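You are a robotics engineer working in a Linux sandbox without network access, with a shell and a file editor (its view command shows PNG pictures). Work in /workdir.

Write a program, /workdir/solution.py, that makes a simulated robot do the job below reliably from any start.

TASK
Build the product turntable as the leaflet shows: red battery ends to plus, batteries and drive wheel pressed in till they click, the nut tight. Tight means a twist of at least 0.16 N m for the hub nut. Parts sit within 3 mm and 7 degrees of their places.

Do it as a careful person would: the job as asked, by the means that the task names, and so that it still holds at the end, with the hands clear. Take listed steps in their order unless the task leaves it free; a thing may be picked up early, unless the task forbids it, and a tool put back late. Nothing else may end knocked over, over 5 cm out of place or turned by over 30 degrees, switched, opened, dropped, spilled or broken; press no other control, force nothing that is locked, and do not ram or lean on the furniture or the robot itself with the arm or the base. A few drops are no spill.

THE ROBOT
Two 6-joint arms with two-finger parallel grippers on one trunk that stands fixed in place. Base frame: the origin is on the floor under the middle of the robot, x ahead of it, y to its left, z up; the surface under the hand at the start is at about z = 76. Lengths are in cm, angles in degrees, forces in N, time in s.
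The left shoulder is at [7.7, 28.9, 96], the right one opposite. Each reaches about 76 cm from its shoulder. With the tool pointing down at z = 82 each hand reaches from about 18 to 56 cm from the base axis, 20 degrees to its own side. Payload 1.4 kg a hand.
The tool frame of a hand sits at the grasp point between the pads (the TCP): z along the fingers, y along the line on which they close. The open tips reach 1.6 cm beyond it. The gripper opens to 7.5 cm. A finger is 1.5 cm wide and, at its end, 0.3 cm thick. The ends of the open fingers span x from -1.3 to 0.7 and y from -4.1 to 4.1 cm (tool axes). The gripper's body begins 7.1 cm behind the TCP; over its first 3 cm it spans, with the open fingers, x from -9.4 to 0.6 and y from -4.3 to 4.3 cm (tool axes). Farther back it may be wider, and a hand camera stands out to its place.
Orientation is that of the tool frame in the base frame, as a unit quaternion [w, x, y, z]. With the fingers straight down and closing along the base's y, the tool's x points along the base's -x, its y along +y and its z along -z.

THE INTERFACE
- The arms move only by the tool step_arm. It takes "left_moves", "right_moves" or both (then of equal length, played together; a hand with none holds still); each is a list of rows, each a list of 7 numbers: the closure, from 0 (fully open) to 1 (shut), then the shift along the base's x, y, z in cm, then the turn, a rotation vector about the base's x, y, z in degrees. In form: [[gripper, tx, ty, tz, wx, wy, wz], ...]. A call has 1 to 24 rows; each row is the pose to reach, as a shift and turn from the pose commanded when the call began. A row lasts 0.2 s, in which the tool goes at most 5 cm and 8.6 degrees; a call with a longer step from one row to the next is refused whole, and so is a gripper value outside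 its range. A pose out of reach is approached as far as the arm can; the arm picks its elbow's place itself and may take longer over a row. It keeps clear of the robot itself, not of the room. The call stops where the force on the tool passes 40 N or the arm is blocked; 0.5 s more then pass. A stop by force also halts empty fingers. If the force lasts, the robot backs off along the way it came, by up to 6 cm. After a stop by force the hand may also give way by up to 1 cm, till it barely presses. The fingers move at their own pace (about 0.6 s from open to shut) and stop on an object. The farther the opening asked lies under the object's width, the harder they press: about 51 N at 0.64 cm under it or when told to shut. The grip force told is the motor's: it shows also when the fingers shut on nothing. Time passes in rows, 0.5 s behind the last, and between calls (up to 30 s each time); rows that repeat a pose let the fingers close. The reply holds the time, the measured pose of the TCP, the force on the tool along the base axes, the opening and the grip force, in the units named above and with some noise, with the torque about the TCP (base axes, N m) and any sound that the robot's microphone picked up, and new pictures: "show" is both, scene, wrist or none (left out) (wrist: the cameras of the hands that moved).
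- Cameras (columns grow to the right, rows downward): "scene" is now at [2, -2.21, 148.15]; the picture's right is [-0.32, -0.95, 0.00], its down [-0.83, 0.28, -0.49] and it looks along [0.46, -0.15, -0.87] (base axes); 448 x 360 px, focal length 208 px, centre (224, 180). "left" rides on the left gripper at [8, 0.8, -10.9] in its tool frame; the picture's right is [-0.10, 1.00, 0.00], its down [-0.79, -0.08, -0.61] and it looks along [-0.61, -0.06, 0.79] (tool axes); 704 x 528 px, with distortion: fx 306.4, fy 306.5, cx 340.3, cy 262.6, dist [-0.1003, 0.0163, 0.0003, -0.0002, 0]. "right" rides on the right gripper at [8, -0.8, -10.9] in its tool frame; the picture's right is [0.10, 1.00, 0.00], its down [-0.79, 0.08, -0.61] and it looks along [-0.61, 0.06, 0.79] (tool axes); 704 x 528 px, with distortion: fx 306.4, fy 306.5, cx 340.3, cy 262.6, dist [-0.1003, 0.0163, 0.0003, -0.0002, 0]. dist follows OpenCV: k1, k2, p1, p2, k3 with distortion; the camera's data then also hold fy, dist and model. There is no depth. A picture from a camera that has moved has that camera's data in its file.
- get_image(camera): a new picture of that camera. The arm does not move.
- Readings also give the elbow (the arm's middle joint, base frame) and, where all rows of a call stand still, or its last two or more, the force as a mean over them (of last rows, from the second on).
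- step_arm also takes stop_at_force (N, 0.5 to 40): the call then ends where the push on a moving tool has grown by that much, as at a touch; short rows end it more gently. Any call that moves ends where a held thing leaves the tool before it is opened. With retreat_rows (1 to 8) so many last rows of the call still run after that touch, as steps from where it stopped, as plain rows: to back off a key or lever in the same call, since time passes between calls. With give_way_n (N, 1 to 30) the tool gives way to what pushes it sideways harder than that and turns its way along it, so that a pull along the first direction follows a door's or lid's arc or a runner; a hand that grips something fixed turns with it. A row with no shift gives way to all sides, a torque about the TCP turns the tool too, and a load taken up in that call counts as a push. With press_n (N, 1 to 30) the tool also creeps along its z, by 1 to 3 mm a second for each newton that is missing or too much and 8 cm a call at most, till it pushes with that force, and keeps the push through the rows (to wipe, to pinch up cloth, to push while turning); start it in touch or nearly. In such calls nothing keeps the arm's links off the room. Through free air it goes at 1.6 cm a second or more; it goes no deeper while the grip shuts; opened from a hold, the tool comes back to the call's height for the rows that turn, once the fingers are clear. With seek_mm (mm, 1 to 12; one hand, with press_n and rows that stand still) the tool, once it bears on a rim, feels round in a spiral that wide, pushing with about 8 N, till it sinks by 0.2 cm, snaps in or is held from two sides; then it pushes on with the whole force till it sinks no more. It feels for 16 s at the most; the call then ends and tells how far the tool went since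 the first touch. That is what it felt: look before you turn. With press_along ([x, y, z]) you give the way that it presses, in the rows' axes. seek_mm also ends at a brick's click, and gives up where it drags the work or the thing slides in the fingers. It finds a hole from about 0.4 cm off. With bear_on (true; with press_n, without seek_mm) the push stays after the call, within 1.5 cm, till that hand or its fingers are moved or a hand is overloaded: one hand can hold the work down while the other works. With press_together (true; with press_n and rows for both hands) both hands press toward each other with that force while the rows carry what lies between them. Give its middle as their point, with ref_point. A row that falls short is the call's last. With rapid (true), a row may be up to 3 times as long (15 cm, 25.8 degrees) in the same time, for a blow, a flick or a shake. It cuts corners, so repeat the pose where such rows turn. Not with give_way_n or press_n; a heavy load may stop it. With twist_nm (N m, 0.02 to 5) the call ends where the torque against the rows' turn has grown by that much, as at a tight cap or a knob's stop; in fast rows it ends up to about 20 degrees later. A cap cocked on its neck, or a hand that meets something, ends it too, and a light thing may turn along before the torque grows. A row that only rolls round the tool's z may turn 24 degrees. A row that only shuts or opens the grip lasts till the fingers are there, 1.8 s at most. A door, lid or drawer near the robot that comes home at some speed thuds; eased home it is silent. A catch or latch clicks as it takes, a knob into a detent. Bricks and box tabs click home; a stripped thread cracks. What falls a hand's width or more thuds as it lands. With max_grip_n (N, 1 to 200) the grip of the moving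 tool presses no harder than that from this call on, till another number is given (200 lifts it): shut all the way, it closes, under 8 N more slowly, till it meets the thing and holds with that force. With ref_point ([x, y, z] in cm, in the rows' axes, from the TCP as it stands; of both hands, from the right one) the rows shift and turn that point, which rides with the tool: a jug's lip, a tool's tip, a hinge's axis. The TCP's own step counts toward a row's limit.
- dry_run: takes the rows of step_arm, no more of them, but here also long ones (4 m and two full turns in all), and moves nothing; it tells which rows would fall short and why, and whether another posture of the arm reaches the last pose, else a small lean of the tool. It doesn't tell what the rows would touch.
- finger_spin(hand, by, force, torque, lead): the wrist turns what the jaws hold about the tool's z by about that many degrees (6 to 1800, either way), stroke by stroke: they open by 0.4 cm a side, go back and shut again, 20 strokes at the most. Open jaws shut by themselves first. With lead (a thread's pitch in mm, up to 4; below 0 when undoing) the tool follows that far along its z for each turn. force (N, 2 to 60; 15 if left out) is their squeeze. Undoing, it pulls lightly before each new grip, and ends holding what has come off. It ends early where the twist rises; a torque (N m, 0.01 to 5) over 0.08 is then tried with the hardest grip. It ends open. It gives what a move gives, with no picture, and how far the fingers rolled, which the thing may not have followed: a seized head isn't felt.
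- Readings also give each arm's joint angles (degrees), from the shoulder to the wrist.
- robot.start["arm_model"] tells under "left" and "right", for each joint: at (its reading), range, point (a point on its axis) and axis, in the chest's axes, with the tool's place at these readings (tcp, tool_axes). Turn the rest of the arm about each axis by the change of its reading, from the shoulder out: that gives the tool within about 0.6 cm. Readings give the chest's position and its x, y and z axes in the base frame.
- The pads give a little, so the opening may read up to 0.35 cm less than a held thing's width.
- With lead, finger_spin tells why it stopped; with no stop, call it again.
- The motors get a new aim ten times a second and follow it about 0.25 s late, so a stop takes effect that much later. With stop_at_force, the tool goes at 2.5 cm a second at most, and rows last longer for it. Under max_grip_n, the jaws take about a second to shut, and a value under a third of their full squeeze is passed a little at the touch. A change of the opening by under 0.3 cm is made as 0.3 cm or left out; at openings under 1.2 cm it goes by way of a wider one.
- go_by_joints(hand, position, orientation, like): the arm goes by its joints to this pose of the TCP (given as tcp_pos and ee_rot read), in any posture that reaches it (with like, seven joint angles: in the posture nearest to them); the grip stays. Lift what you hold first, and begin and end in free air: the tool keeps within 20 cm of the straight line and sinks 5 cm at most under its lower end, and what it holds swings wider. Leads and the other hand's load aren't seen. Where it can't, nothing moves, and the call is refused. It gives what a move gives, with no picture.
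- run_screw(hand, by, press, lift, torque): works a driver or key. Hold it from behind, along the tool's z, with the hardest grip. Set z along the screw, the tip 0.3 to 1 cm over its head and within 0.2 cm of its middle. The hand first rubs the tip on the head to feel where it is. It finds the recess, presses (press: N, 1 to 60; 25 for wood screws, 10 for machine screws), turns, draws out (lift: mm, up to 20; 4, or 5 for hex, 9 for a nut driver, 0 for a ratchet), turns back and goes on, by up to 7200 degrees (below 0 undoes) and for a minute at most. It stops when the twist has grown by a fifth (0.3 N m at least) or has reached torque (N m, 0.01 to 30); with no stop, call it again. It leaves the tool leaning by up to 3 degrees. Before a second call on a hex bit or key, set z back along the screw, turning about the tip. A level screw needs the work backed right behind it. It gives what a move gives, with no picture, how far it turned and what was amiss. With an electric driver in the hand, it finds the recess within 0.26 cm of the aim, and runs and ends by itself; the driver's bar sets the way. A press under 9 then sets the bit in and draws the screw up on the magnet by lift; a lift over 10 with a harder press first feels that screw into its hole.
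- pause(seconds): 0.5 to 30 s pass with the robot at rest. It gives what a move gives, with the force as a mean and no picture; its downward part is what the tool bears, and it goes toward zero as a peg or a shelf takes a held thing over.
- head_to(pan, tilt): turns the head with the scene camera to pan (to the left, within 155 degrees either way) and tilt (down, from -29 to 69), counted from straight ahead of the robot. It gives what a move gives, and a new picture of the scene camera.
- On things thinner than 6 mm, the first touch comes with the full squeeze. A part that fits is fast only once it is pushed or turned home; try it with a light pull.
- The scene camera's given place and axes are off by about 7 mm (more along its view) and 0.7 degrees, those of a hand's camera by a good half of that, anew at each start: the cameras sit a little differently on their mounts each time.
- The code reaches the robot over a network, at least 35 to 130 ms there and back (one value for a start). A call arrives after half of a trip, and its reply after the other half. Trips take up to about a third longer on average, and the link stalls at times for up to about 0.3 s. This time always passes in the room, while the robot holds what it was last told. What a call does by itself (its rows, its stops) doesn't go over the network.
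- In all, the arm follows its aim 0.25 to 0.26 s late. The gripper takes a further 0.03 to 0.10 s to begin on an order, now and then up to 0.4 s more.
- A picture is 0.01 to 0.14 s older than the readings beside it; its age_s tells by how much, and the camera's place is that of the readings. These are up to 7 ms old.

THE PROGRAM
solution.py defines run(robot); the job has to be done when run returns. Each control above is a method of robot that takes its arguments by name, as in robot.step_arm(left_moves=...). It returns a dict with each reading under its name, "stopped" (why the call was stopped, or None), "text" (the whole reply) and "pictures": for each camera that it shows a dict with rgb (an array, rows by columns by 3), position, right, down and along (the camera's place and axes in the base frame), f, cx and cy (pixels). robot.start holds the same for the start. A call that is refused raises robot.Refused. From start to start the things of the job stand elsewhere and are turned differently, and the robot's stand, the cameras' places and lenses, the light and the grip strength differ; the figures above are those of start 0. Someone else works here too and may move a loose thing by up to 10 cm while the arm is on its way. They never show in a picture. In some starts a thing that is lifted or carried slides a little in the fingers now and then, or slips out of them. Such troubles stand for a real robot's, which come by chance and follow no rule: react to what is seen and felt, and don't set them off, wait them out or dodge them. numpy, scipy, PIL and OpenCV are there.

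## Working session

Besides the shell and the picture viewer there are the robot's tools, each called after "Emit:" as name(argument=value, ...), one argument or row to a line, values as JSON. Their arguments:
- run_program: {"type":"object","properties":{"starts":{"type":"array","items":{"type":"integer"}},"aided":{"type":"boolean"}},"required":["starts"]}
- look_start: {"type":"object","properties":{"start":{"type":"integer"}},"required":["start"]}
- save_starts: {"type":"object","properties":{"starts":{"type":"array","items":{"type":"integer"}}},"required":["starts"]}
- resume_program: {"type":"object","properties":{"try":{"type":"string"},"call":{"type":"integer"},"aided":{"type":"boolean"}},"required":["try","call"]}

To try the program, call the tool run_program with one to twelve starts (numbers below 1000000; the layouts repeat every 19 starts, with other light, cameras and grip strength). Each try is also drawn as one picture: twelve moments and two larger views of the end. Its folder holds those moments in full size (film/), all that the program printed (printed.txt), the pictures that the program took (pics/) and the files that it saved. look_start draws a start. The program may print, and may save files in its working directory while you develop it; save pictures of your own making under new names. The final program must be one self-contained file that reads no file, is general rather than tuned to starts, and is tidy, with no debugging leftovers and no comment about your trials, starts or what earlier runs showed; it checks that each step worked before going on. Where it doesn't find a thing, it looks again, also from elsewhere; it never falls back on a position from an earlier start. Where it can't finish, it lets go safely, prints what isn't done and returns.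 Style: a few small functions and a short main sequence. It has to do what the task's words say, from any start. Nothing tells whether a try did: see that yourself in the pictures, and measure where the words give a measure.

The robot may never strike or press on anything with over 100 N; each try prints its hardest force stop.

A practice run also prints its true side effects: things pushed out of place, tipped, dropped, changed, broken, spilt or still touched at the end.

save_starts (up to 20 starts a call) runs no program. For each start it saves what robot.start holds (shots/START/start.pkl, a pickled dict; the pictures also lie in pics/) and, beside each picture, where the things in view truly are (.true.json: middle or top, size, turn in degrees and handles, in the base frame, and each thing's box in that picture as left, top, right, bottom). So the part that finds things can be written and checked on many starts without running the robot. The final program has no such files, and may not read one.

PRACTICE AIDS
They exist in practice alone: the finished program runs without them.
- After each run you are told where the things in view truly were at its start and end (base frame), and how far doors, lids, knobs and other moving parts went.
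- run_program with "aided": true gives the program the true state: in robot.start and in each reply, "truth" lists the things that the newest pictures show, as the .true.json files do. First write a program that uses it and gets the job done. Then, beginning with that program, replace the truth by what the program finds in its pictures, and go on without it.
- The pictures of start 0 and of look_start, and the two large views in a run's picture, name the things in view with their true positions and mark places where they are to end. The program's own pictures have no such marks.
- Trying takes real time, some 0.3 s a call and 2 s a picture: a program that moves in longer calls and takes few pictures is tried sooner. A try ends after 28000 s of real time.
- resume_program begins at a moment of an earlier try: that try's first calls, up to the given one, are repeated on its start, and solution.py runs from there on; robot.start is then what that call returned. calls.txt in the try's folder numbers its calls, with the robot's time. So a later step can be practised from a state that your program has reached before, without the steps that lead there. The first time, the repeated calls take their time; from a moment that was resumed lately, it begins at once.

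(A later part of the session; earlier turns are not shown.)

```bash
cd /workdir; ls runs | tail -12; wc -l src/*.py dev.py; for s in 41 40 44; do echo == $s; tail -5 runs/032_start$s/printed.txt | cut -c1-250; tail -4 runs/032_start$s/log.txt | cut -c1-250; done
```

```text
030_start33
030_start36
030_start37
031_start0
032_start40
032_start41
032_start42
032_start44
032_start48
032_start49
032_start50
032_start56
   90 src/a_geom.py
  193 src/b_view.py
   54 src/c_chain.py
   50 src/c_gripper.py
  128 src/d_models.py
   67 src/d_sorts.py
  156 src/e_find.py
  208 src/f_arm.py
   63 src/g_calibrate.py
  178 src/h_bench.py
   66 src/i_plan.py
  153 src/j_handle.py
   81 src/k_nut.py
   73 src/z_main.py
   71 dev.py
 1631 total
== 41
Trying again: the right arm was stopped: out of reach.
Trying again: the right arm was stopped: out of reach.
Trying again: the right arm was stopped: out of reach.
Trying again: the right arm doesn't get to its aim.
Trying again: the right arm doesn't get to its aim.
[396] at part [-0.03  0.08  0.06 -0.2  -0.01  0.11] [ 3.3 -1.4 -0.3]
[397] width 1.85 2.0
[399] hold 0.55 [ 0.1  -0.01  0.06 -0.08 -0.7  -0.03] [ 0.14 -0.01  1.78]
[410] set down -0.26 [ 3.6 -0.4  5.4]
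== 40
Trying again: the base isn't where it was.
Trying again: the battery isn't held as it should be.
Trying again: the base isn't where it was.
Trying again: the base isn't where it was.
Trying again: the left arm doesn't get to its aim.
[671] inspect battery [(array([37.34, -3.31, 78.75]), array([ 0.  , -1.  , -0.03]), np.float64(0.35))]
[673] inspect battery [(array([37.76, -3.63, 78.58]), array([-0.01, -1.  , -0.03]), np.float64(0.35))]
[673] fused [37.68 -3.38 78.44] [-0.01 -1.   -0.02] 0.33 []
[679] found battery 0 False False
== 44
Trying again: the fingers don't get round the roller.
[377] sunk -0.1 [ 2.9 -2.   7.7] [ 0.06 -0.01 -0.1 ]  [(array([ 2.75, -5.26,  3.6 ]), 31), (array([-5.92,  0.02,  3.4 ]), 23), (array([2.88, 5.37, 3.4 ]), 68)]
[381] base 0.81 [ 0.01  0.02  0.02  0.    0.02 -0.06]
[381] confirm 0.98 [ 0.04 -0.03  0.02] [ 0.09  0.05 -0.  ] [(array([ 2.94, -5.38,  3.4 ]), 22), (array([-5.92,  0.02,  3.4 ]), 23), (array([2.88, 5.37, 3.4 ]), 67)]
[381] STATE 7 call 381 cpu 97 wall 861
```

```bash
cd /workdir; cat dev.py; cat src/z_main.py; cat src/j_handle.py
```

```text
# ================================================================ development only
import pickle, time, builtins, os
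np.set_printoptions(suppress=True,precision=2,linewidth=200)
REPLAY=os.environ.get('REPLAY')
LOG=None if REPLAY else open('log.txt','w')
SPY=[]
def log(*a): builtins.print(f'[{SPY[0].n if SPY else 0}]',*a,file=LOG,flush=True)
TRUTH={}
def _strip(o):
    o=dict(o)
    if o.get('pictures'): o['pictures']={k:{a:b for a,b in p.items() if a!='rgb'} for k,p in o['pictures'].items()}
    return o
QUIET=('time_s','left joints','right joints','stops so far','left_','right_','chest','head pan','picture','Picture','truth')
class Spy:
    def __init__(s,r):
        s.r=r; s.n=0; s.start=r.start; s.Refused=r.Refused; s.take(r.start); SPY[:]=[s]
        s.f=None if REPLAY else open('calls.pkl','wb')
        s.save('start',{},r.start)
    def save(s,k,a,o):
        if s.f: pickle.dump((k,a,_strip(o)),s.f); s.f.flush()
    def take(s,o):
        if o.get('truth'):
            for n in {t['name'] for t in o['truth']}: TRUTH[n]=[t for t in o['truth'] if t['name']==n]
    def __getattr__(s,k):
        def f(**a):
            try: o=getattr(s.r,k)(**a)
            except s.Refused as e:
                s.save(k,a,{'refused':str(e)}); log('REFUSED',k,e); raise
            s.n+=1; s.take(o); s.save(k,a,o)
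            extra=[l for l in o.get('text','').split('\n') if l.strip() and not l.startswith(QUIET)]
            if (o.get('stopped') or extra) and k!='get_image': log('>>',k,o.get('stopped'),' / '.join(extra)[:400])
            return o
        return f
_look=Arm.look
def look(self):
    v=_look(self); v.n=self.robot.n; v.side=self.side; v.gains=self.gains; VIEWS.append(v); return v
Arm.look=look
VIEWS=[]

def save_state(b,tag):
    arms=[{k:v for k,v in a.__dict__.items() if k not in('robot','other')} for a in b.arms]
    names={id(k.shape):i for i,k in enumerate(PARTS)}
    for a in arms: a['chain']=a['chain'].__dict__
    if not REPLAY: pickle.dump(dict(arms=arms,board=b.board,ribs=b.ribs,base=b.product.pose,fitted=[(names[id(s)],T) for s,T in b.product.fitted],loose=[(names[id(p.shape)],p.pose) for p in b.loose]),open(f'state_{tag}.pkl','wb'))
    log('STATE',tag,'call',b.robot.n,'cpu %.0f'%time.process_time(),'wall %.0f'%(time.time()-T0))
T0=time.time()
def load_state(robot,path):
    d=pickle.load(open(path,'rb')); b=Bench.__new__(Bench); b.robot=robot; b.product=Product(); b.board=d.get('board'); b.ribs=d.get('ribs',NOTHING)
    b.arms=[Arm.__new__(Arm) for _ in range(2)]
    for a,o,s in zip(b.arms,b.arms[::-1],d['arms']):
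        c=Chain.__new__(Chain); c.__dict__.update(s['chain']); a.__dict__.update(s); a.chain=c; a.robot=robot; a.other=o; a.columns=np.vstack([ring(r, z, 2) + a.chain.foot * [1, y, 0] for r, y in ((6.5, 1), (9, -1)) for z in range(86, 112, 2)])
    b.product.pose=d['base']; b.product.fitted=[(PARTS[i].shape,T) for i,T in d['fitted']]; b.loose=[]
    for i,T in d['loose']: b.loose.append(Part(PARTS[i])); b.loose[-1].pose=T
    return b
def rel_truth(name):
    if 'turntable base' not in TRUTH: return ''
    B=TRUTH['turntable base'][0]; R=rot(Z*B['yaw'])
    return [(R.T@(np.array(t['centre'])-B['centre'])+Z*3.9,t.get('tilt')) for t in TRUTH.get(name,[]) if norm(np.array(t['centre'])[:2]-B['centre'][:2])<9]
def tr(*names,near=None): return [(t['centre'],t['yaw'],t['tilt']) for n in names for t in TRUTH.get(n,[]) if near is None or norm(t['centre']-near)<4]
def print(*a): builtins.print(*a); log('PRINT',*a)
_fit_next,_tighten,_run=fit_next,tighten,run
def fit_next(bench,seat):
    save_state(bench,len(bench.product.fitted)); return _fit_next(bench,seat)
def tighten(bench,seat):
    save_state(bench,'nut'); return _tighten(bench,seat)
def run(robot):
    try: _run(Spy(robot))
    except Exception:
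        import traceback; log(traceback.format_exc()); raise


# ---------------------------------------------------------------- the job

def fit_next(bench, seat):
    """Get a part into a seat. After a mishap, free the hand, look where things are and try another way."""
    mishaps = 0
    for _ in range(10):
        part, hand = easiest_part(bench, seat.kind, mishaps), None
        try:
            bench.locate(part)
            hand = Hand(bench, part, plan(bench, part, seat, mishaps))
            if hand.carry.to_seat:
                return hand.fit(seat)
            hand.relay()
        except Trouble as trouble:
            print(f"Trying again: {trouble}.")
            mishaps += 1
            if hand:
                hand.give_up()
            bench.locate_base()
            if hand and norm((part.pose - bench.product.pose @ seat.T)[:2, 3]) < 2:
                part.pose = bench.product.pose @ seat.T
                if not seat.clicks and bench.confirm(hand.arm, part, seat.T):
                    return None
    raise Trouble(f"the {seat.kind.name} could not be fitted")


def free_hand(arm):
    """Open fingers that are shut, and take the hand away."""
    with suppress(Trouble):
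        if arm.closure == 1:
            arm.relax()
            arm.set_opening(arm.width + ROOM)
        arm.park()


def tighten(bench, seat):
    """Tighten the nut that has been put on, and see that it has run down. If it has come off instead, put it on again."""
    wrench = Wrench(bench)
    for _ in range(4):
        try:
            arm = wrench.turn_till_tight()
            if bench.confirm(arm, bench.take_back(NUTS), pose(Z * NUT_HOME)):
                return
            raise Trouble("the hub nut is stiff but not seen down on the hub")
        except Trouble as trouble:
            print(f"Trying again: {trouble}.")
            for arm in bench.arms:
                free_hand(arm)
            bench.locate_base()
            nut, arm = bench.take_back(NUTS), bench.nearest_first(bench.product.pose[:3, 3])[0]
            if not bench.confirm(arm, nut, wrench.nut()):
                wrench.turns = 0
                if not bench.confirm(arm, nut, seat.T):
                    fit_next(bench, seat)
    raise Trouble("the hub nut could not be tightened")


def run(robot):
    bench, to_do = Bench(robot), list(SEATS)
    try:
        bench.set_up()
        while to_do:
            fit_next(bench, to_do[0])
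            if to_do[0].kind is NUTS:
                tighten(bench, to_do[0])
            to_do.pop(0)
        print("The turntable is built.")
    except Trouble as trouble:
        print(f"Stopped: {trouble}. Not done: {', '.join(seat.kind.name for seat in to_do)}.")
    for arm in bench.arms:
        free_hand(arm)


# ---------------------------------------------------------------- taking, carrying and fitting a part

def backed(T, distance):
    return T @ pose(-Z * distance)


class Hand:
    """An arm at work on one part. hold is the part's pose in the tool's axes while it is held."""

    def __init__(self, bench, part, carry):
        self.bench, self.part, self.shape, self.name = bench, part, part.shape, part.kind.name
        self.carry, self.arm, self.grip, self.hold = carry, carry.arm, carry.grip, None
        self.standoff = TIP + 0.6 - apply(inv(self.grip.T), self.shape.points)[:, 2].min()
        part.pose = carry.start

    def see_part(self):
        """Find the part anew before the open fingers. Returns the tool's pose for taking it."""
        T, quality = refit(self.arm.look(), self.shape, self.part.pose, 1.2, [0.3, 0.3, 0.3, 2, 2, 2])
        log('see_part', round(quality, 2), (T - self.part.pose)[:3, 3], round(angle(T[:3, 2], self.part.pose[:3, 2]), 1))
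        if quality < 0.35:
            raise Trouble(f"the {self.name} isn't where it was")
        self.part.pose = T
        return T @ self.grip.T

    def take(self):
        arm, grip = self.arm, self.grip
        arm.other.park()
        arm.travel(backed(self.part.pose @ grip.T, self.standoff + 2), grip.width + ROOM)
        arm.settle(backed(self.see_part(), self.standoff), 0.15)
        goal = self.see_part()
        arm.settle(backed(goal, self.standoff - 0.2), 0.12)
        arm.straight(goal)
        for _ in range(3):
            if norm(gap(goal, arm.pose)[:3]) > 0.17:
                arm.glide([goal])
        log('at part', gap(goal, arm.pose), arm.force)
        if norm(gap(goal, arm.pose)[:3]) > 0.6:
            raise Trouble(f"the fingers don't get round the {self.name}")
        middle = (inv(arm.pose) @ self.part.pose)[:3, 3]
        arm.set_opening(0, max_grip_n=self.part.kind.squeeze)
        log('width', arm.width, grip.width)
        self.check_width()
        self.hold = pose(middle * [1, 0, 1], grip.T[:3, :3].T)
        arm.load = apply(self.hold, self.shape.points)
        arm.straight(moved(arm.pose, Z * 4))
        self.see_hold(arm.look())

    def check_width(self):
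        if not -0.55 < self.arm.width - self.grip.width < 0.25:
            raise Trouble(f"the {self.name} isn't held as it should be")

    def see_hold(self, view):
        """Find how the part sits in the fingers, and mask it in the view."""
        self.check_width()
        tool, closing = self.arm.pose, self.hold[1, :3]
        gripper, view.hidden = view.hidden, np.zeros_like(view.hidden)
        slack = np.r_[0.2 - 0.15 * abs(closing), 0.5 + 2 * abs(closing)]
        T, quality = refit(view, self.shape, tool @ self.hold, 0.8, slack)
        if quality < 0.5:
            T, quality = best_of([(T, quality + 0.1), refit(view, self.shape, tool @ self.hold, 1.4, slack, [closing * a for a in (-20, -10, 10, 20)])])
        log('hold', round(quality, 2), gap(self.hold, inv(tool) @ T), (inv(tool) @ T)[:3, 3])
        if quality < 0.3:
            raise Trouble(f"the {self.name} has shifted in the fingers")
        self.hold, self.part.pose, view.hidden = inv(tool) @ T, T, gripper
        view.hide(self.part.points())

    def look_down(self, at_base=True):
        view = self.arm.look()
        self.see_hold(view)
        if at_base and not self.bench.see_base(view):
            raise Trouble("the base isn't where it was")

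    def bring(self, T, hover):
        """Bring the part to hover cm over the pose T in the base, as the hand's camera sees both. The platter hides the base
        from there, so with it the base is seen from the side first."""
        arm, product, wide = self.arm, self.bench.product, self.shape is PLATTER
        over = product.pose @ moved(T, Z * hover) @ inv(self.hold)
        lookouts = [moved(over, Z * arm.lift_needed(over)) @ pose(np.array([-2, y, 0]) * wide) for y in (14, -14)]
        arm.travel(max(lookouts, key=lambda lookout: arm.chain.room(arm.joints(lookout))))
        self.look_down()
        arm.travel(product.pose @ moved(T, Z * (hover + 0.6)) @ inv(self.hold))
        for attempt in range(6):
            arm.settle(product.pose @ moved(T, Z * hover) @ inv(self.hold), 0.07)
            self.look_down(at_base=not wide)
            miss = (inv(product.pose) @ self.part.pose - moved(T, Z * hover))[:3]
            log('miss', miss[:, 3], np.degrees(miss[:, 2]))
            if norm(miss[:2, 3]) < 0.12 + 0.03 * attempt and abs(miss[2, 3]) < 0.35 and norm(miss[:, 2]) < 0.04 + 0.01 * attempt:
                return
        raise Trouble(f"the {self.name} doesn't come to rest over its place")

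    def feel_in(self, T, seat):
        """Lower the part to the pose T in the base; where it is held up, feel round. Returns whether it went in."""
        arm, base = self.arm, self.bench.product.pose
        goal, up = base @ T @ inv(self.hold), base[:3, 2]
        left = arm.sink(goal, up, seat.hover)
        log('sunk', round(left, 2), arm.force, (arm.pose - goal)[:3, 3], arm.heard, rel_truth(self.name))
        for radius in (0.3, 0.5, 0.7):
            if left > seat.entered:
                arm.rub(moved(goal, up * (left - 0.45)), radius)
                log('rubbed', arm.force, (arm.pose - goal)[:3, 3])
                left = arm.sink(goal, up, left - 0.45)
                log('rub', round(left, 2), arm.force, (arm.pose - goal)[:3, 3], arm.heard, rel_truth(self.name), tr('turntable base'))
        return -0.6 < left <= seat.entered and (not seat.clicks or arm.press_till_click(up))

    def fit(self, seat):
        """Take the part to its seat and check it there: by its click, or else by eye."""
        T = inv(self.bench.product.pose) @ self.carry.end
        self.take()
        for _ in range(3):
            self.bring(T, seat.hover)
            self.arm.heard = ""
            if self.feel_in(T, seat):
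                self.let_go()
                if seat.clicks:
                    return self.bench.add(self.part, T)
                if self.bench.confirm(self.arm, self.part, T):
                    return None
                raise Trouble(f"the {self.name} doesn't sit right")
            self.arm.relax()
        raise Trouble(f"the {self.name} doesn't go into its place")

    def set_down(self, T):
        """Lower the part onto the board, where it is to have about the pose T."""
        goal = T @ inv(self.hold)
        self.arm.travel(moved(goal, Z * 2))
        self.check_width()
        left = self.arm.sink(goal, Z, 2, lowest=-2.2)
        log('set down', round(left, 2), self.arm.force)
        self.part.pose = self.arm.pose @ self.hold

    def relay(self):
        self.take()
        self.set_down(self.carry.end)
        self.let_go()

    def let_go(self):
        arm, self.hold = self.arm, None
        arm.relax()
        arm.set_opening(max(arm.width + LEAST_ROOM * arm.closure, self.grip.width + LEAST_ROOM))
        arm.load = NOTHING
        arm.straight(backed(arm.pose, self.standoff + 1))

    def give_up(self):
        """Get the hand free. What it still holds goes back to where it was taken from."""
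        if self.hold is not None:
            self.part.pose = self.arm.pose @ self.hold
            with suppress(Trouble):
                if self.arm.width > 0.5:
                    self.set_down(self.carry.start)
        with suppress(Trouble):
            self.let_go()
```

```bash
cd /workdir; cat src/f_arm.py; cat src/h_bench.py
```

```text
# ---------------------------------------------------------------- moving an arm

# A joint's command has to lead it by so many times the way that it is to go, and by so many degrees at the most.
DRAG, FRICTION = np.array([0.7, 2.5, 0.7, 0.8, 2, 0.9]), np.array([0.22, 0.85, 0.55, 0.45, 0.42, 0.33])
HELD_UP = 0.8  # a tool that stays so many cm short of its aim has met something
FREE_AIR = LEVEL + 11
PLATFORM_FRONT, PLATFORM_TOP = 16.6, 86.2  # what the arms stand on
NOTHING = np.zeros((0, 3))
LEANS = sorted(range(-50, 51), key=abs)


class Trouble(Exception):
    """A step did not work."""


class Arm:
    """One arm. Its poses are true ones: what the motors read, corrected by the arm's calibration."""

    def __init__(self, robot, side):
        self.robot, self.side, self.chain = robot, side, Chain(robot.start, side)
        self.sign = 1 if side == "left" else -1
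        self.errors, self.sag, self.gains = np.zeros(9), np.zeros(6), np.ones(3)
        self.closure, self.load, self.other, self.seen, self.heard = 0.0, NOTHING, None, [], ""
        self.columns = np.vstack([ring(r, z, 2) + self.chain.foot * [1, y, 0] for r, y in ((6.5, 1), (9, -1)) for z in range(86, 112, 2)])
        self.note(robot.start)
        self.aim = self.chain.inverse(self.read)
        self.mount = inv(self.read) @ View(robot.start["pictures"][side]).T

    def note(self, reply):
        w, *xyz = reply[self.side + "_ee_rot"]
        self.read = pose(reply[self.side + "_tcp_pos"], Rotation.from_quat([*xyz, w]).as_matrix())
        self.force, self.moment, self.width = (np.array(reply[self.side + name]) for name in ("_ft_force", "_moment", "_width"))

    def true(self, q, errors=None):
        errors = self.errors if errors is None else errors
        return moved(self.chain.forward(q + errors[:6]), errors[6:])

    def joints(self, T):
        return self.chain.inverse(moved(T, -self.errors[6:])) - self.errors[:6]

    @property
    def q(self):
        return self.chain.inverse(self.read)

    @property
    def pose(self):
        return self.true(self.q)

    def step(self, path, **options):
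        """One call that leads the command through these joint angles."""
        start, poses = self.chain.forward(self.aim), [self.chain.forward(q) for q in path]
        rows = [[self.closure, *(T - start)[:3, 3].tolist(), *rotvec(T @ inv(start)).tolist()] for T in poses]
        try:
            reply = self.robot.step_arm(**{self.side + "_moves": rows}, **options)
        except self.robot.Refused as refusal:
            raise Trouble(f"a move of the {self.side} arm was refused: {refusal}") from None
        self.note(reply)
        self.aim, self.heard = path[-1], self.heard + str(reply.get("heard") or "")
        if reply["stopped"] or "out of reach" in reply["text"]:
            self.aim = self.q + self.sag
            raise Trouble(f"the {self.side} arm was stopped: {reply['stopped'] or 'out of reach'}")

    def follow(self, stops, pace):
        """Lead the command through these joint angles at no more than pace cm a row."""
        path = [self.aim]
        for q in stops:
            count = 1
            while True:
                part = np.linspace(path[-1], q, count + 1)
                poses = [self.chain.forward(p) for p in part]
                size = max(max(norm(g[:3]) / pace, norm(g[3:]) / 8) for g in map(gap, poses, poses[1:]))
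                if size <= 1:
                    break
                count = max(count + 1, int(count * size))
            path += list(part[1:])
        for first in range(1, len(path), 24):
            self.step(path[first:first + 24])

    def within_limits(self, T):
        """Joint angles that bring the tool to T, leaning as little as the joints' limits allow."""
        across = unit(np.cross(Z, T[:3, 3] - self.chain.foot))
        q = self.joints(np.array([pose(T[:3, 3], rot(across * lean) @ T[:3, :3]) for lean in LEANS]))
        pitches = np.minimum(q - self.chain.limits[:, 0], self.chain.limits[:, 1] - q)[:, 1:4].min(1)
        return q[np.minimum(pitches, 3).argmax()].clip(*(self.chain.limits + [3, -3]).T)

    def glide(self, poses, pace=0.7, learn=0.0):
        """Go through these poses, each joint's command leading by its sag and its friction. In free air, learn the sag from the miss.
        In touch, the soft arm presses with 4 to 10 N for each cm that a pose lies beyond it."""
        q, goals, path = self.q, [self.within_limits(T) for T in poses], []
        slack = self.aim - self.sag - q
        slack = np.where(slack * (goals[0] - q) > 0, slack.clip(-FRICTION, FRICTION), 0) * 0.6
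        for goal in goals:
            slack, q = np.clip(slack + DRAG * (goal - q), -FRICTION, FRICTION), goal
            path.append(q + self.sag + slack)
        self.follow(path, pace)
        self.sag = np.clip(self.sag + learn * (q - self.q), -4, 4)

    def straight(self, goal, **options):
        """Go to a pose along a straight line."""
        start = self.pose
        step = gap(start, goal)
        self.glide([nudged(start, step * share) for share in np.linspace(0, 1, 2 + int(norm(step[:3]) / 0.6))[1:]], **options)

    def settle(self, T, tolerance):
        """Come to rest at T in free air. The joints stick, so it takes a few goes."""
        for attempt in range(8):
            self.glide([T], learn=0.3)
            miss = (self.pose - T)[:3, 3]
            if norm(miss * [1, 1, 0.5]) < tolerance * (1 + attempt / 6):
                return
            if attempt > 1 and norm(miss) > HELD_UP:
                raise Trouble(f"the {self.side} arm doesn't get to its aim")

    def sink(self, goal, up, height, lowest=-1.3):
        """Go down toward a goal from a height over it until the tool is held up. Returns the height that is left."""
        while True:
            height -= 0.35
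            self.glide([moved(goal, up * height)])
            left = (self.pose - goal)[:3, 3] @ up
            if left - height > HELD_UP or height < lowest:
                return left

    def rub(self, centre, radius):
        """Feel round a pose in a spiral, out and in again."""
        self.glide([moved(centre, heading(50 * row) * radius * min(1, (row + 2) / 14, (22 - row) / 3)) for row in range(23)], pace=1.5)

    def press_till_click(self, up):
        start = self.pose
        for depth in np.arange(1.2, 6.5, 0.5):
            if "snap" not in self.heard and self.force @ up < 28:
                self.glide([moved(start, -up * depth)])
                log('press', depth, self.force, (self.pose - start)[:3, 3], self.heard)
        return "snap" in self.heard

    def relax(self):
        self.follow([self.q + self.sag], 0.7)

    def set_opening(self, width, **options):
        self.closure = closure_for(width)
        self.step([self.aim] * 2, **options)

    def lift_needed(self, T):
        return max(0, FREE_AIR - apply(T, np.vstack([gripper_corners(self.width), self.load]))[:, 2].min())

    def cleared(self, T):
        """T raised into the free air and moved off the arm's own column."""
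        out = unit((T[:3, 3] - self.chain.foot) * [1, 1, 0])
        return moved(T, Z * self.lift_needed(T) + out * max(0, 9 - ((apply(T, gripper_corners(OPEN)) - self.chain.foot) @ out).min()))

    def travel(self, goal, opening=None):
        """Go to a pose by way of the free air above the work."""
        start = self.pose
        rise, fall = ([moved(T, Z * z) for z in np.linspace(0, self.lift_needed(T), 1 + int(np.ceil(self.lift_needed(T) / 2.5)))] for T in (start, goal))
        across = [self.true(q) for q in np.linspace(self.within_limits(rise[-1]), self.within_limits(fall[-1]), 2 + int(norm(gap(start, goal)) / 25))]
        if opening is not None and opening > self.width + 1 and len(rise) > 1:
            self.glide(rise[1:], pace=3)
            rise = []
        self.closure = self.closure if opening is None else closure_for(opening)
        self.glide(rise[1:] + [self.cleared(T) for T in across[1:-1]] + fall[::-1], pace=3, learn=0.8)

    def park(self):
        goal = pose([26, 45 * self.sign, 98], DOWN)
        if norm((self.pose - goal)[:3, 3]) > 4:
            self.travel(goal)

    def look(self):
        view = View(self.robot.get_image(camera=self.side)["pictures"][self.side], self.gains)
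        view.arm, view.q, view.width = self, self.q, self.width
        return self.place_view(view)

    def place_view(self, view):
        """Give a view of this hand's camera its calibrated pose, and mask the gripper in it."""
        tool = self.true(view.q)
        view.T, view.hidden[:] = tool @ self.mount, 0
        for side in (1, -1):
            for piece in ([FINGER_OUTSIDE[:6], FINGER_INSIDE[:4]], [FINGER_OUTSIDE[5:], FINGER_INSIDE[3:], FINGER_ROOT[1:]]):
                view.hide(apply(tool, finger_points(np.vstack(piece), view.width, side)))
        view.hide(apply(tool, block_corners(np.array([[-9.5, -6, -9], [1, 6, -5.4]]))))
        return view

    def costs(self, poses, obstacles, floor, width, opening, lift=0):
        """How awkward each pose is for this arm: leaning, near a joint's limit, or close to things. Infinite where it can't be taken."""
        lean = angle(poses[:, :3, 2], -Z)
        room = self.chain.room(self.joints(np.array([poses, moved(poses, Z * lift), moved(poses, -poses[:, :3, 2] * min(lift, 3))]))).min(0)
        cost = np.where((lean < 64) & (room > 4), (lean / 30) ** 2 + (np.maximum(14 - room, 0) / 8) ** 2, np.inf)
        usable = np.flatnonzero(np.isfinite(cost))
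        if len(usable):
            R, p = poses[usable, :3, :3], poses[usable, :3, 3]
            corners = gripper_corners(opening)
            x, _, z = np.moveaxis(R @ corners.T + p[:, :, None], 1, 0)
            tips, body = z[:, corners[:, 2] > 0].min(1) - floor + 0.25, (z[:, corners[:, 2] < 0].min(1) - LEVEL - 0.3) * 0.4
            height = np.minimum(np.minimum(tips, body), np.maximum(x - PLATFORM_FRONT, z - PLATFORM_TOP).min(1))
            obstacles = np.vstack([obstacles, self.columns])
            near = obstacles[norm(obstacles - p.mean(0), axis=1) < 19 + norm(p - p.mean(0), axis=1).max()]
            local = ((near - p[:, None]) @ R).astype(np.float32)
            clearance = np.minimum(gripper_distance(local, width, opening).min(1, initial=9), height)
            cost[usable] += np.where(clearance > -0.15, (np.maximum(0.55 - clearance, 0) / 0.2) ** 2, np.inf)
        return cost

    def vantage(self, target, wish, distance, obstacles, floor):
        """The cost and pose of the best place from which the camera sees a target over the fingertips, looking about along wish."""
        turns = np.array([rot(Z * yaw) @ rot(Y * pitch) @ DOWN for yaw in range(-180, 180, 12) for pitch in (12, 0, -10, -20, -30, -40)])
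        sight, reaches = turns @ unit([-0.36, 0, 1]), np.array([1, 1.2, 1.45, 1.75, 2.1])
        poses = np.array([pose(target - s * distance * r - R @ self.mount[:3, 3], R) for r in reaches for R, s in zip(turns, sight)])
        cost = self.costs(poses, obstacles + Z * 1.5, floor, OPEN, OPEN) + np.add.outer(8 * (reaches - 1), (angle(sight, wish) / 15) ** 2).ravel()
        return cost.min(), poses[cost.argmin()]


# ---------------------------------------------------------------- knowing where things are

# What a camera looks at, as an offset from a centre (mirrored for the right arm), and by how much it turns for it.
CLOSE_LOOKS = [((0, 0), 0), ((-2, 2), 55), ((-2, 2), -55)]
SURVEY = CLOSE_LOOKS + [((-9, 16), 0), ((5, 20), 0), ((15, 6), 0)]
WIDE_SURVEY = [((-12, 2), -30), ((-10, 20), 30), ((-4, 34), 0), ((12, 30), -30), ((6, 14), 30), ((20, 12), 0), ((18, -2), 30)]


class Bench:
    """The arms, the product, and the parts that still lie about."""

    def __init__(self, robot):
        self.robot, self.product, self.board, self.ribs = robot, Product(), None, NOTHING
        self.arms = left, right = Arm(robot, "left"), Arm(robot, "right")
        left.other, right.other = right, left
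        self.loose = [Part(kind) for kind in PARTS]

    def obstacles(self, but=None):
        return np.vstack([self.product.points(), self.ribs] + [part.points() for part in self.loose if part is not but and part.pose is not None])

    def nearest_first(self, point):
        return sorted(self.arms, key=lambda arm: norm(arm.chain.foot - point))

    def look_at(self, arm, target, turn, distance, obstacles, floor):
        """A view of the target, from the arm's side or turned from there. None if the arm has no place to look from."""
        wish = rot(Z * turn) @ unit((target - arm.chain.foot) * [1, 1, 0]) * 0.5 - Z
        cost, T = arm.vantage(target, wish, distance, obstacles, floor)
        if np.isfinite(cost):
            arm.other.park()
            with suppress(Trouble):
                arm.travel(T, OPEN)
            return arm.look()

    def look_around(self, arm, centre, looks):
        views = [self.look_at(arm, centre + [x, y * arm.sign, 1], turn, 27, NOTHING, FREE_AIR + 0.5) for (x, y), turn in looks]
        return [view for view in views if view]

    def set_up(self):
        """Spot the base with the head's camera and survey the bench around it."""
        for pan in (0, 20, -20):
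            for arm in self.arms:
                arm.park()
            view = View(self.robot.head_to(pan=pan, tilt=55)["pictures"]["scene"])
            for centre in base_spots(view, self.product, np.array([48, 0, LEVEL]), 28)[:2]:
                try:
                    return self.survey(centre)
                except Trouble as trouble:
                    print(f"Looking again: {trouble}.")
        raise Trouble("the base wasn't found")

    def survey(self, centre):
        """Calibrate both arms on the base, and find the parts and the bare board."""
        self.product.pose, all_views = None, []
        for arm in self.arms:
            arm.errors, arm.seen = np.zeros(9), []
        for arm in self.nearest_first(centre):
            views = self.look_around(arm, centre, SURVEY)
            calibrate(arm, views, self.product, centre)
            all_views += views
        views, centre = [view.arm.place_view(view) for view in all_views], self.product.pose[:3, 3]
        self.find_parts(views, self.loose, centre, 42, LEVEL)
        self.board, self.ribs = find_boards(views, centre)

    def find_parts(self, views, parts, centre, reach, level):
        """Give each of these parts the free place at which the views agree best that one of its kind lies."""
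        seen = {}
        for part in parts:
            part.pose = None
        for part in parts:
            kind = part.kind
            if kind.name not in seen:
                seen[kind.name] = [s for view in views for s in sightings(view, kind, centre, reach, level)]
            free = [s for s in seen[kind.name] if not self.is_known(s) and (level > LEVEL or not self.on_base(s.T))]
            support, T = max((agreed(s, free, kind.shape) for s in free), key=lambda entry: entry[0], default=(0, None))
            part.pose = T if support > 0.9 else None
            log('found', kind.name, round(support, 2), T is not None and T[:3, 3], T is not None and T[:3, 2])

    def on_base(self, T):
        return norm((T - self.product.pose)[:2, 3]) < 7.5

    def is_known(self, sighting):
        """Whether a sighting falls on a part whose place is known already."""
        known = [(part.pose, part.shape.radius - 1) for part in self.loose if part.pose is not None]
        known += [(self.product.pose @ T, 0) for _, T in self.product.fitted]
        return any(off_ray(sighting, T[:3, 3]) < max(1.4, radius) for T, radius in known)

    def see_base(self, view):
        """Update the base's pose from a view. Returns whether it shows."""
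        T, quality = find_base(view, self.product, [self.product.pose], 1.5)
        if quality < 0.5:
            T, quality = search_base(view, self.product, self.product.pose[:3, 3], 16)
        log('base', round(quality, 2), None if T is None else gap(self.product.pose, T))
        if quality >= 0.5:
            self.product.pose = T
        return quality >= 0.5

    def locate_base(self):
        centre = self.product.pose[:3, 3]
        for look in SURVEY:
            for arm in self.nearest_first(centre):
                if any(self.see_base(view) for view in self.look_around(arm, centre, [look])):
                    return
        raise Trouble("the base wasn't found again")

    def inspect(self, part):
        """Look at a part closely from two sides. Returns whether it is there."""
        kind, target, views, seen = part.kind, part.pose[:3, 3], [], []
        level = min(target[2] - kind.shape.resting_height(part.pose[:3, 2]), LEVEL + (7.5 if self.on_base(part.pose) else 0.8))
        target = np.r_[target[:2], level + kind.shape.resting_height(part.pose[:3, 2])]
        for turn in (-45, 45, 0):
            view = len(seen) < 2 and self.look_at(self.nearest_first(target)[0], target, turn, 17 + 0.8 * kind.shape.radius, self.obstacles(), target[2] + 2)
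            if view:
                found = [s for s in sightings(view, kind, target, 5 + kind.shape.radius, level, 8) if off_ray(s, target) < 2.5]
                log('inspect', kind.name, [(s.T[:3, 3], s.T[:3, 2], round(s.quality, 2)) for s in found])
                seen += sorted(found, key=lambda s: off_ray(s, target) / 5 - s.quality)[:1]
                views.append(view)
        T, quality = fused(seen, views, kind.shape) if seen else (None, 0)
        log('fused', T is not None and T[:3, 3], T is not None and T[:3, 2], round(quality, 2), tr(kind.name, near=target))
        if quality > 0.35:
            part.pose = T
        return quality > 0.35

    def locate(self, part):
        """Find a part's exact pose. If it isn't where it was, search around there, then all over the bench, then in the product."""
        if part.pose is not None and self.inspect(part):
            return
        base, top = self.product.pose[:3, 3], LEVEL + (4.9 if self.product.covered() else 1)
        last = base if part.pose is None else np.r_[part.pose[:2, 3], LEVEL]
        for centre, arms, looks, reach, level in ((last, 1, CLOSE_LOOKS, 18, LEVEL), (base, 2, WIDE_SURVEY, 48, LEVEL), (base, 2, CLOSE_LOOKS, 9, top)):
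            views = [view for arm in self.nearest_first(centre)[:arms] for view in self.look_around(arm, centre, looks)]
            self.find_parts(views, [part], centre, reach, level)
            if part.pose is not None and self.inspect(part):
                return
        part.pose = None
        raise Trouble(f"the {part.kind.name} wasn't found")

    def resting_places(self, part):
        """A few places on the bare board, well apart, that have room for this part."""
        (points, room), places = self.board, []
        room = np.minimum(room, cKDTree(self.obstacles(part)[:, :2]).query(points[:, :2])[0] - 1)
        score = np.where(room > norm(part.shape.profile, axis=1).max() + 0.7, np.minimum(room, 4.5) - 0.04 * norm(points[:, :2] - [35, 0], axis=1), -np.inf)
        while len(places) < 5 and np.isfinite(score.max(initial=-np.inf)):
            places.append(points[score.argmax()])
            score[norm(points - places[-1], axis=1) < 7] = -np.inf
        return places

    def add(self, part, T):
        self.loose.remove(part)
        self.product.fitted.append((part.shape, T))

    def take_back(self, kind):
        """The one part of this kind, counted as loose again if it was the last to be fitted."""
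        if self.product.fitted[-1][0] is kind.shape:
            self.loose.append(Part(kind))
            self.loose[-1].pose = self.product.pose @ self.product.fitted.pop()[1]
        return next(part for part in self.loose if part.kind is kind)

    def shows_seated(self, view, shape, T):
        if not view or not self.see_base(view):
            return False
        seen, quality = refit(view, shape.among(solids_at(inv(T), self.product.solids)), self.product.pose @ T, 0.4, [0.15, 0.15, 0.15, 2, 2, 2])
        miss = gap(self.product.pose @ T, seen)
        log('confirm', round(quality, 2), (inv(self.product.pose) @ seen - T)[:3, 3], miss[3:], [rel_truth(k.name) for k in PARTS if k.shape is shape][0])
        return quality > 0.3 and off_ray(Sighting(seen, quality, view), apply(self.product.pose, T[:3, 3])) < 0.3 and norm(miss[3:5]) < 10

    def confirm(self, arm, part, T):
        """Add a part to the product if it is seen at the pose T in the base, from where the hand is or from two other sides."""
        self.add(part, T)
        target = apply(self.product.pose, T[:3, 3])
        for turn in (None, -50, 50):
            view = arm.look() if turn is None else self.look_at(arm, target, turn, 20, self.obstacles(), FREE_AIR - 2)
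            if self.shows_seated(view, part.shape, T):
                return True
        self.product.fitted.pop()
        self.loose.append(part)
        return False
```

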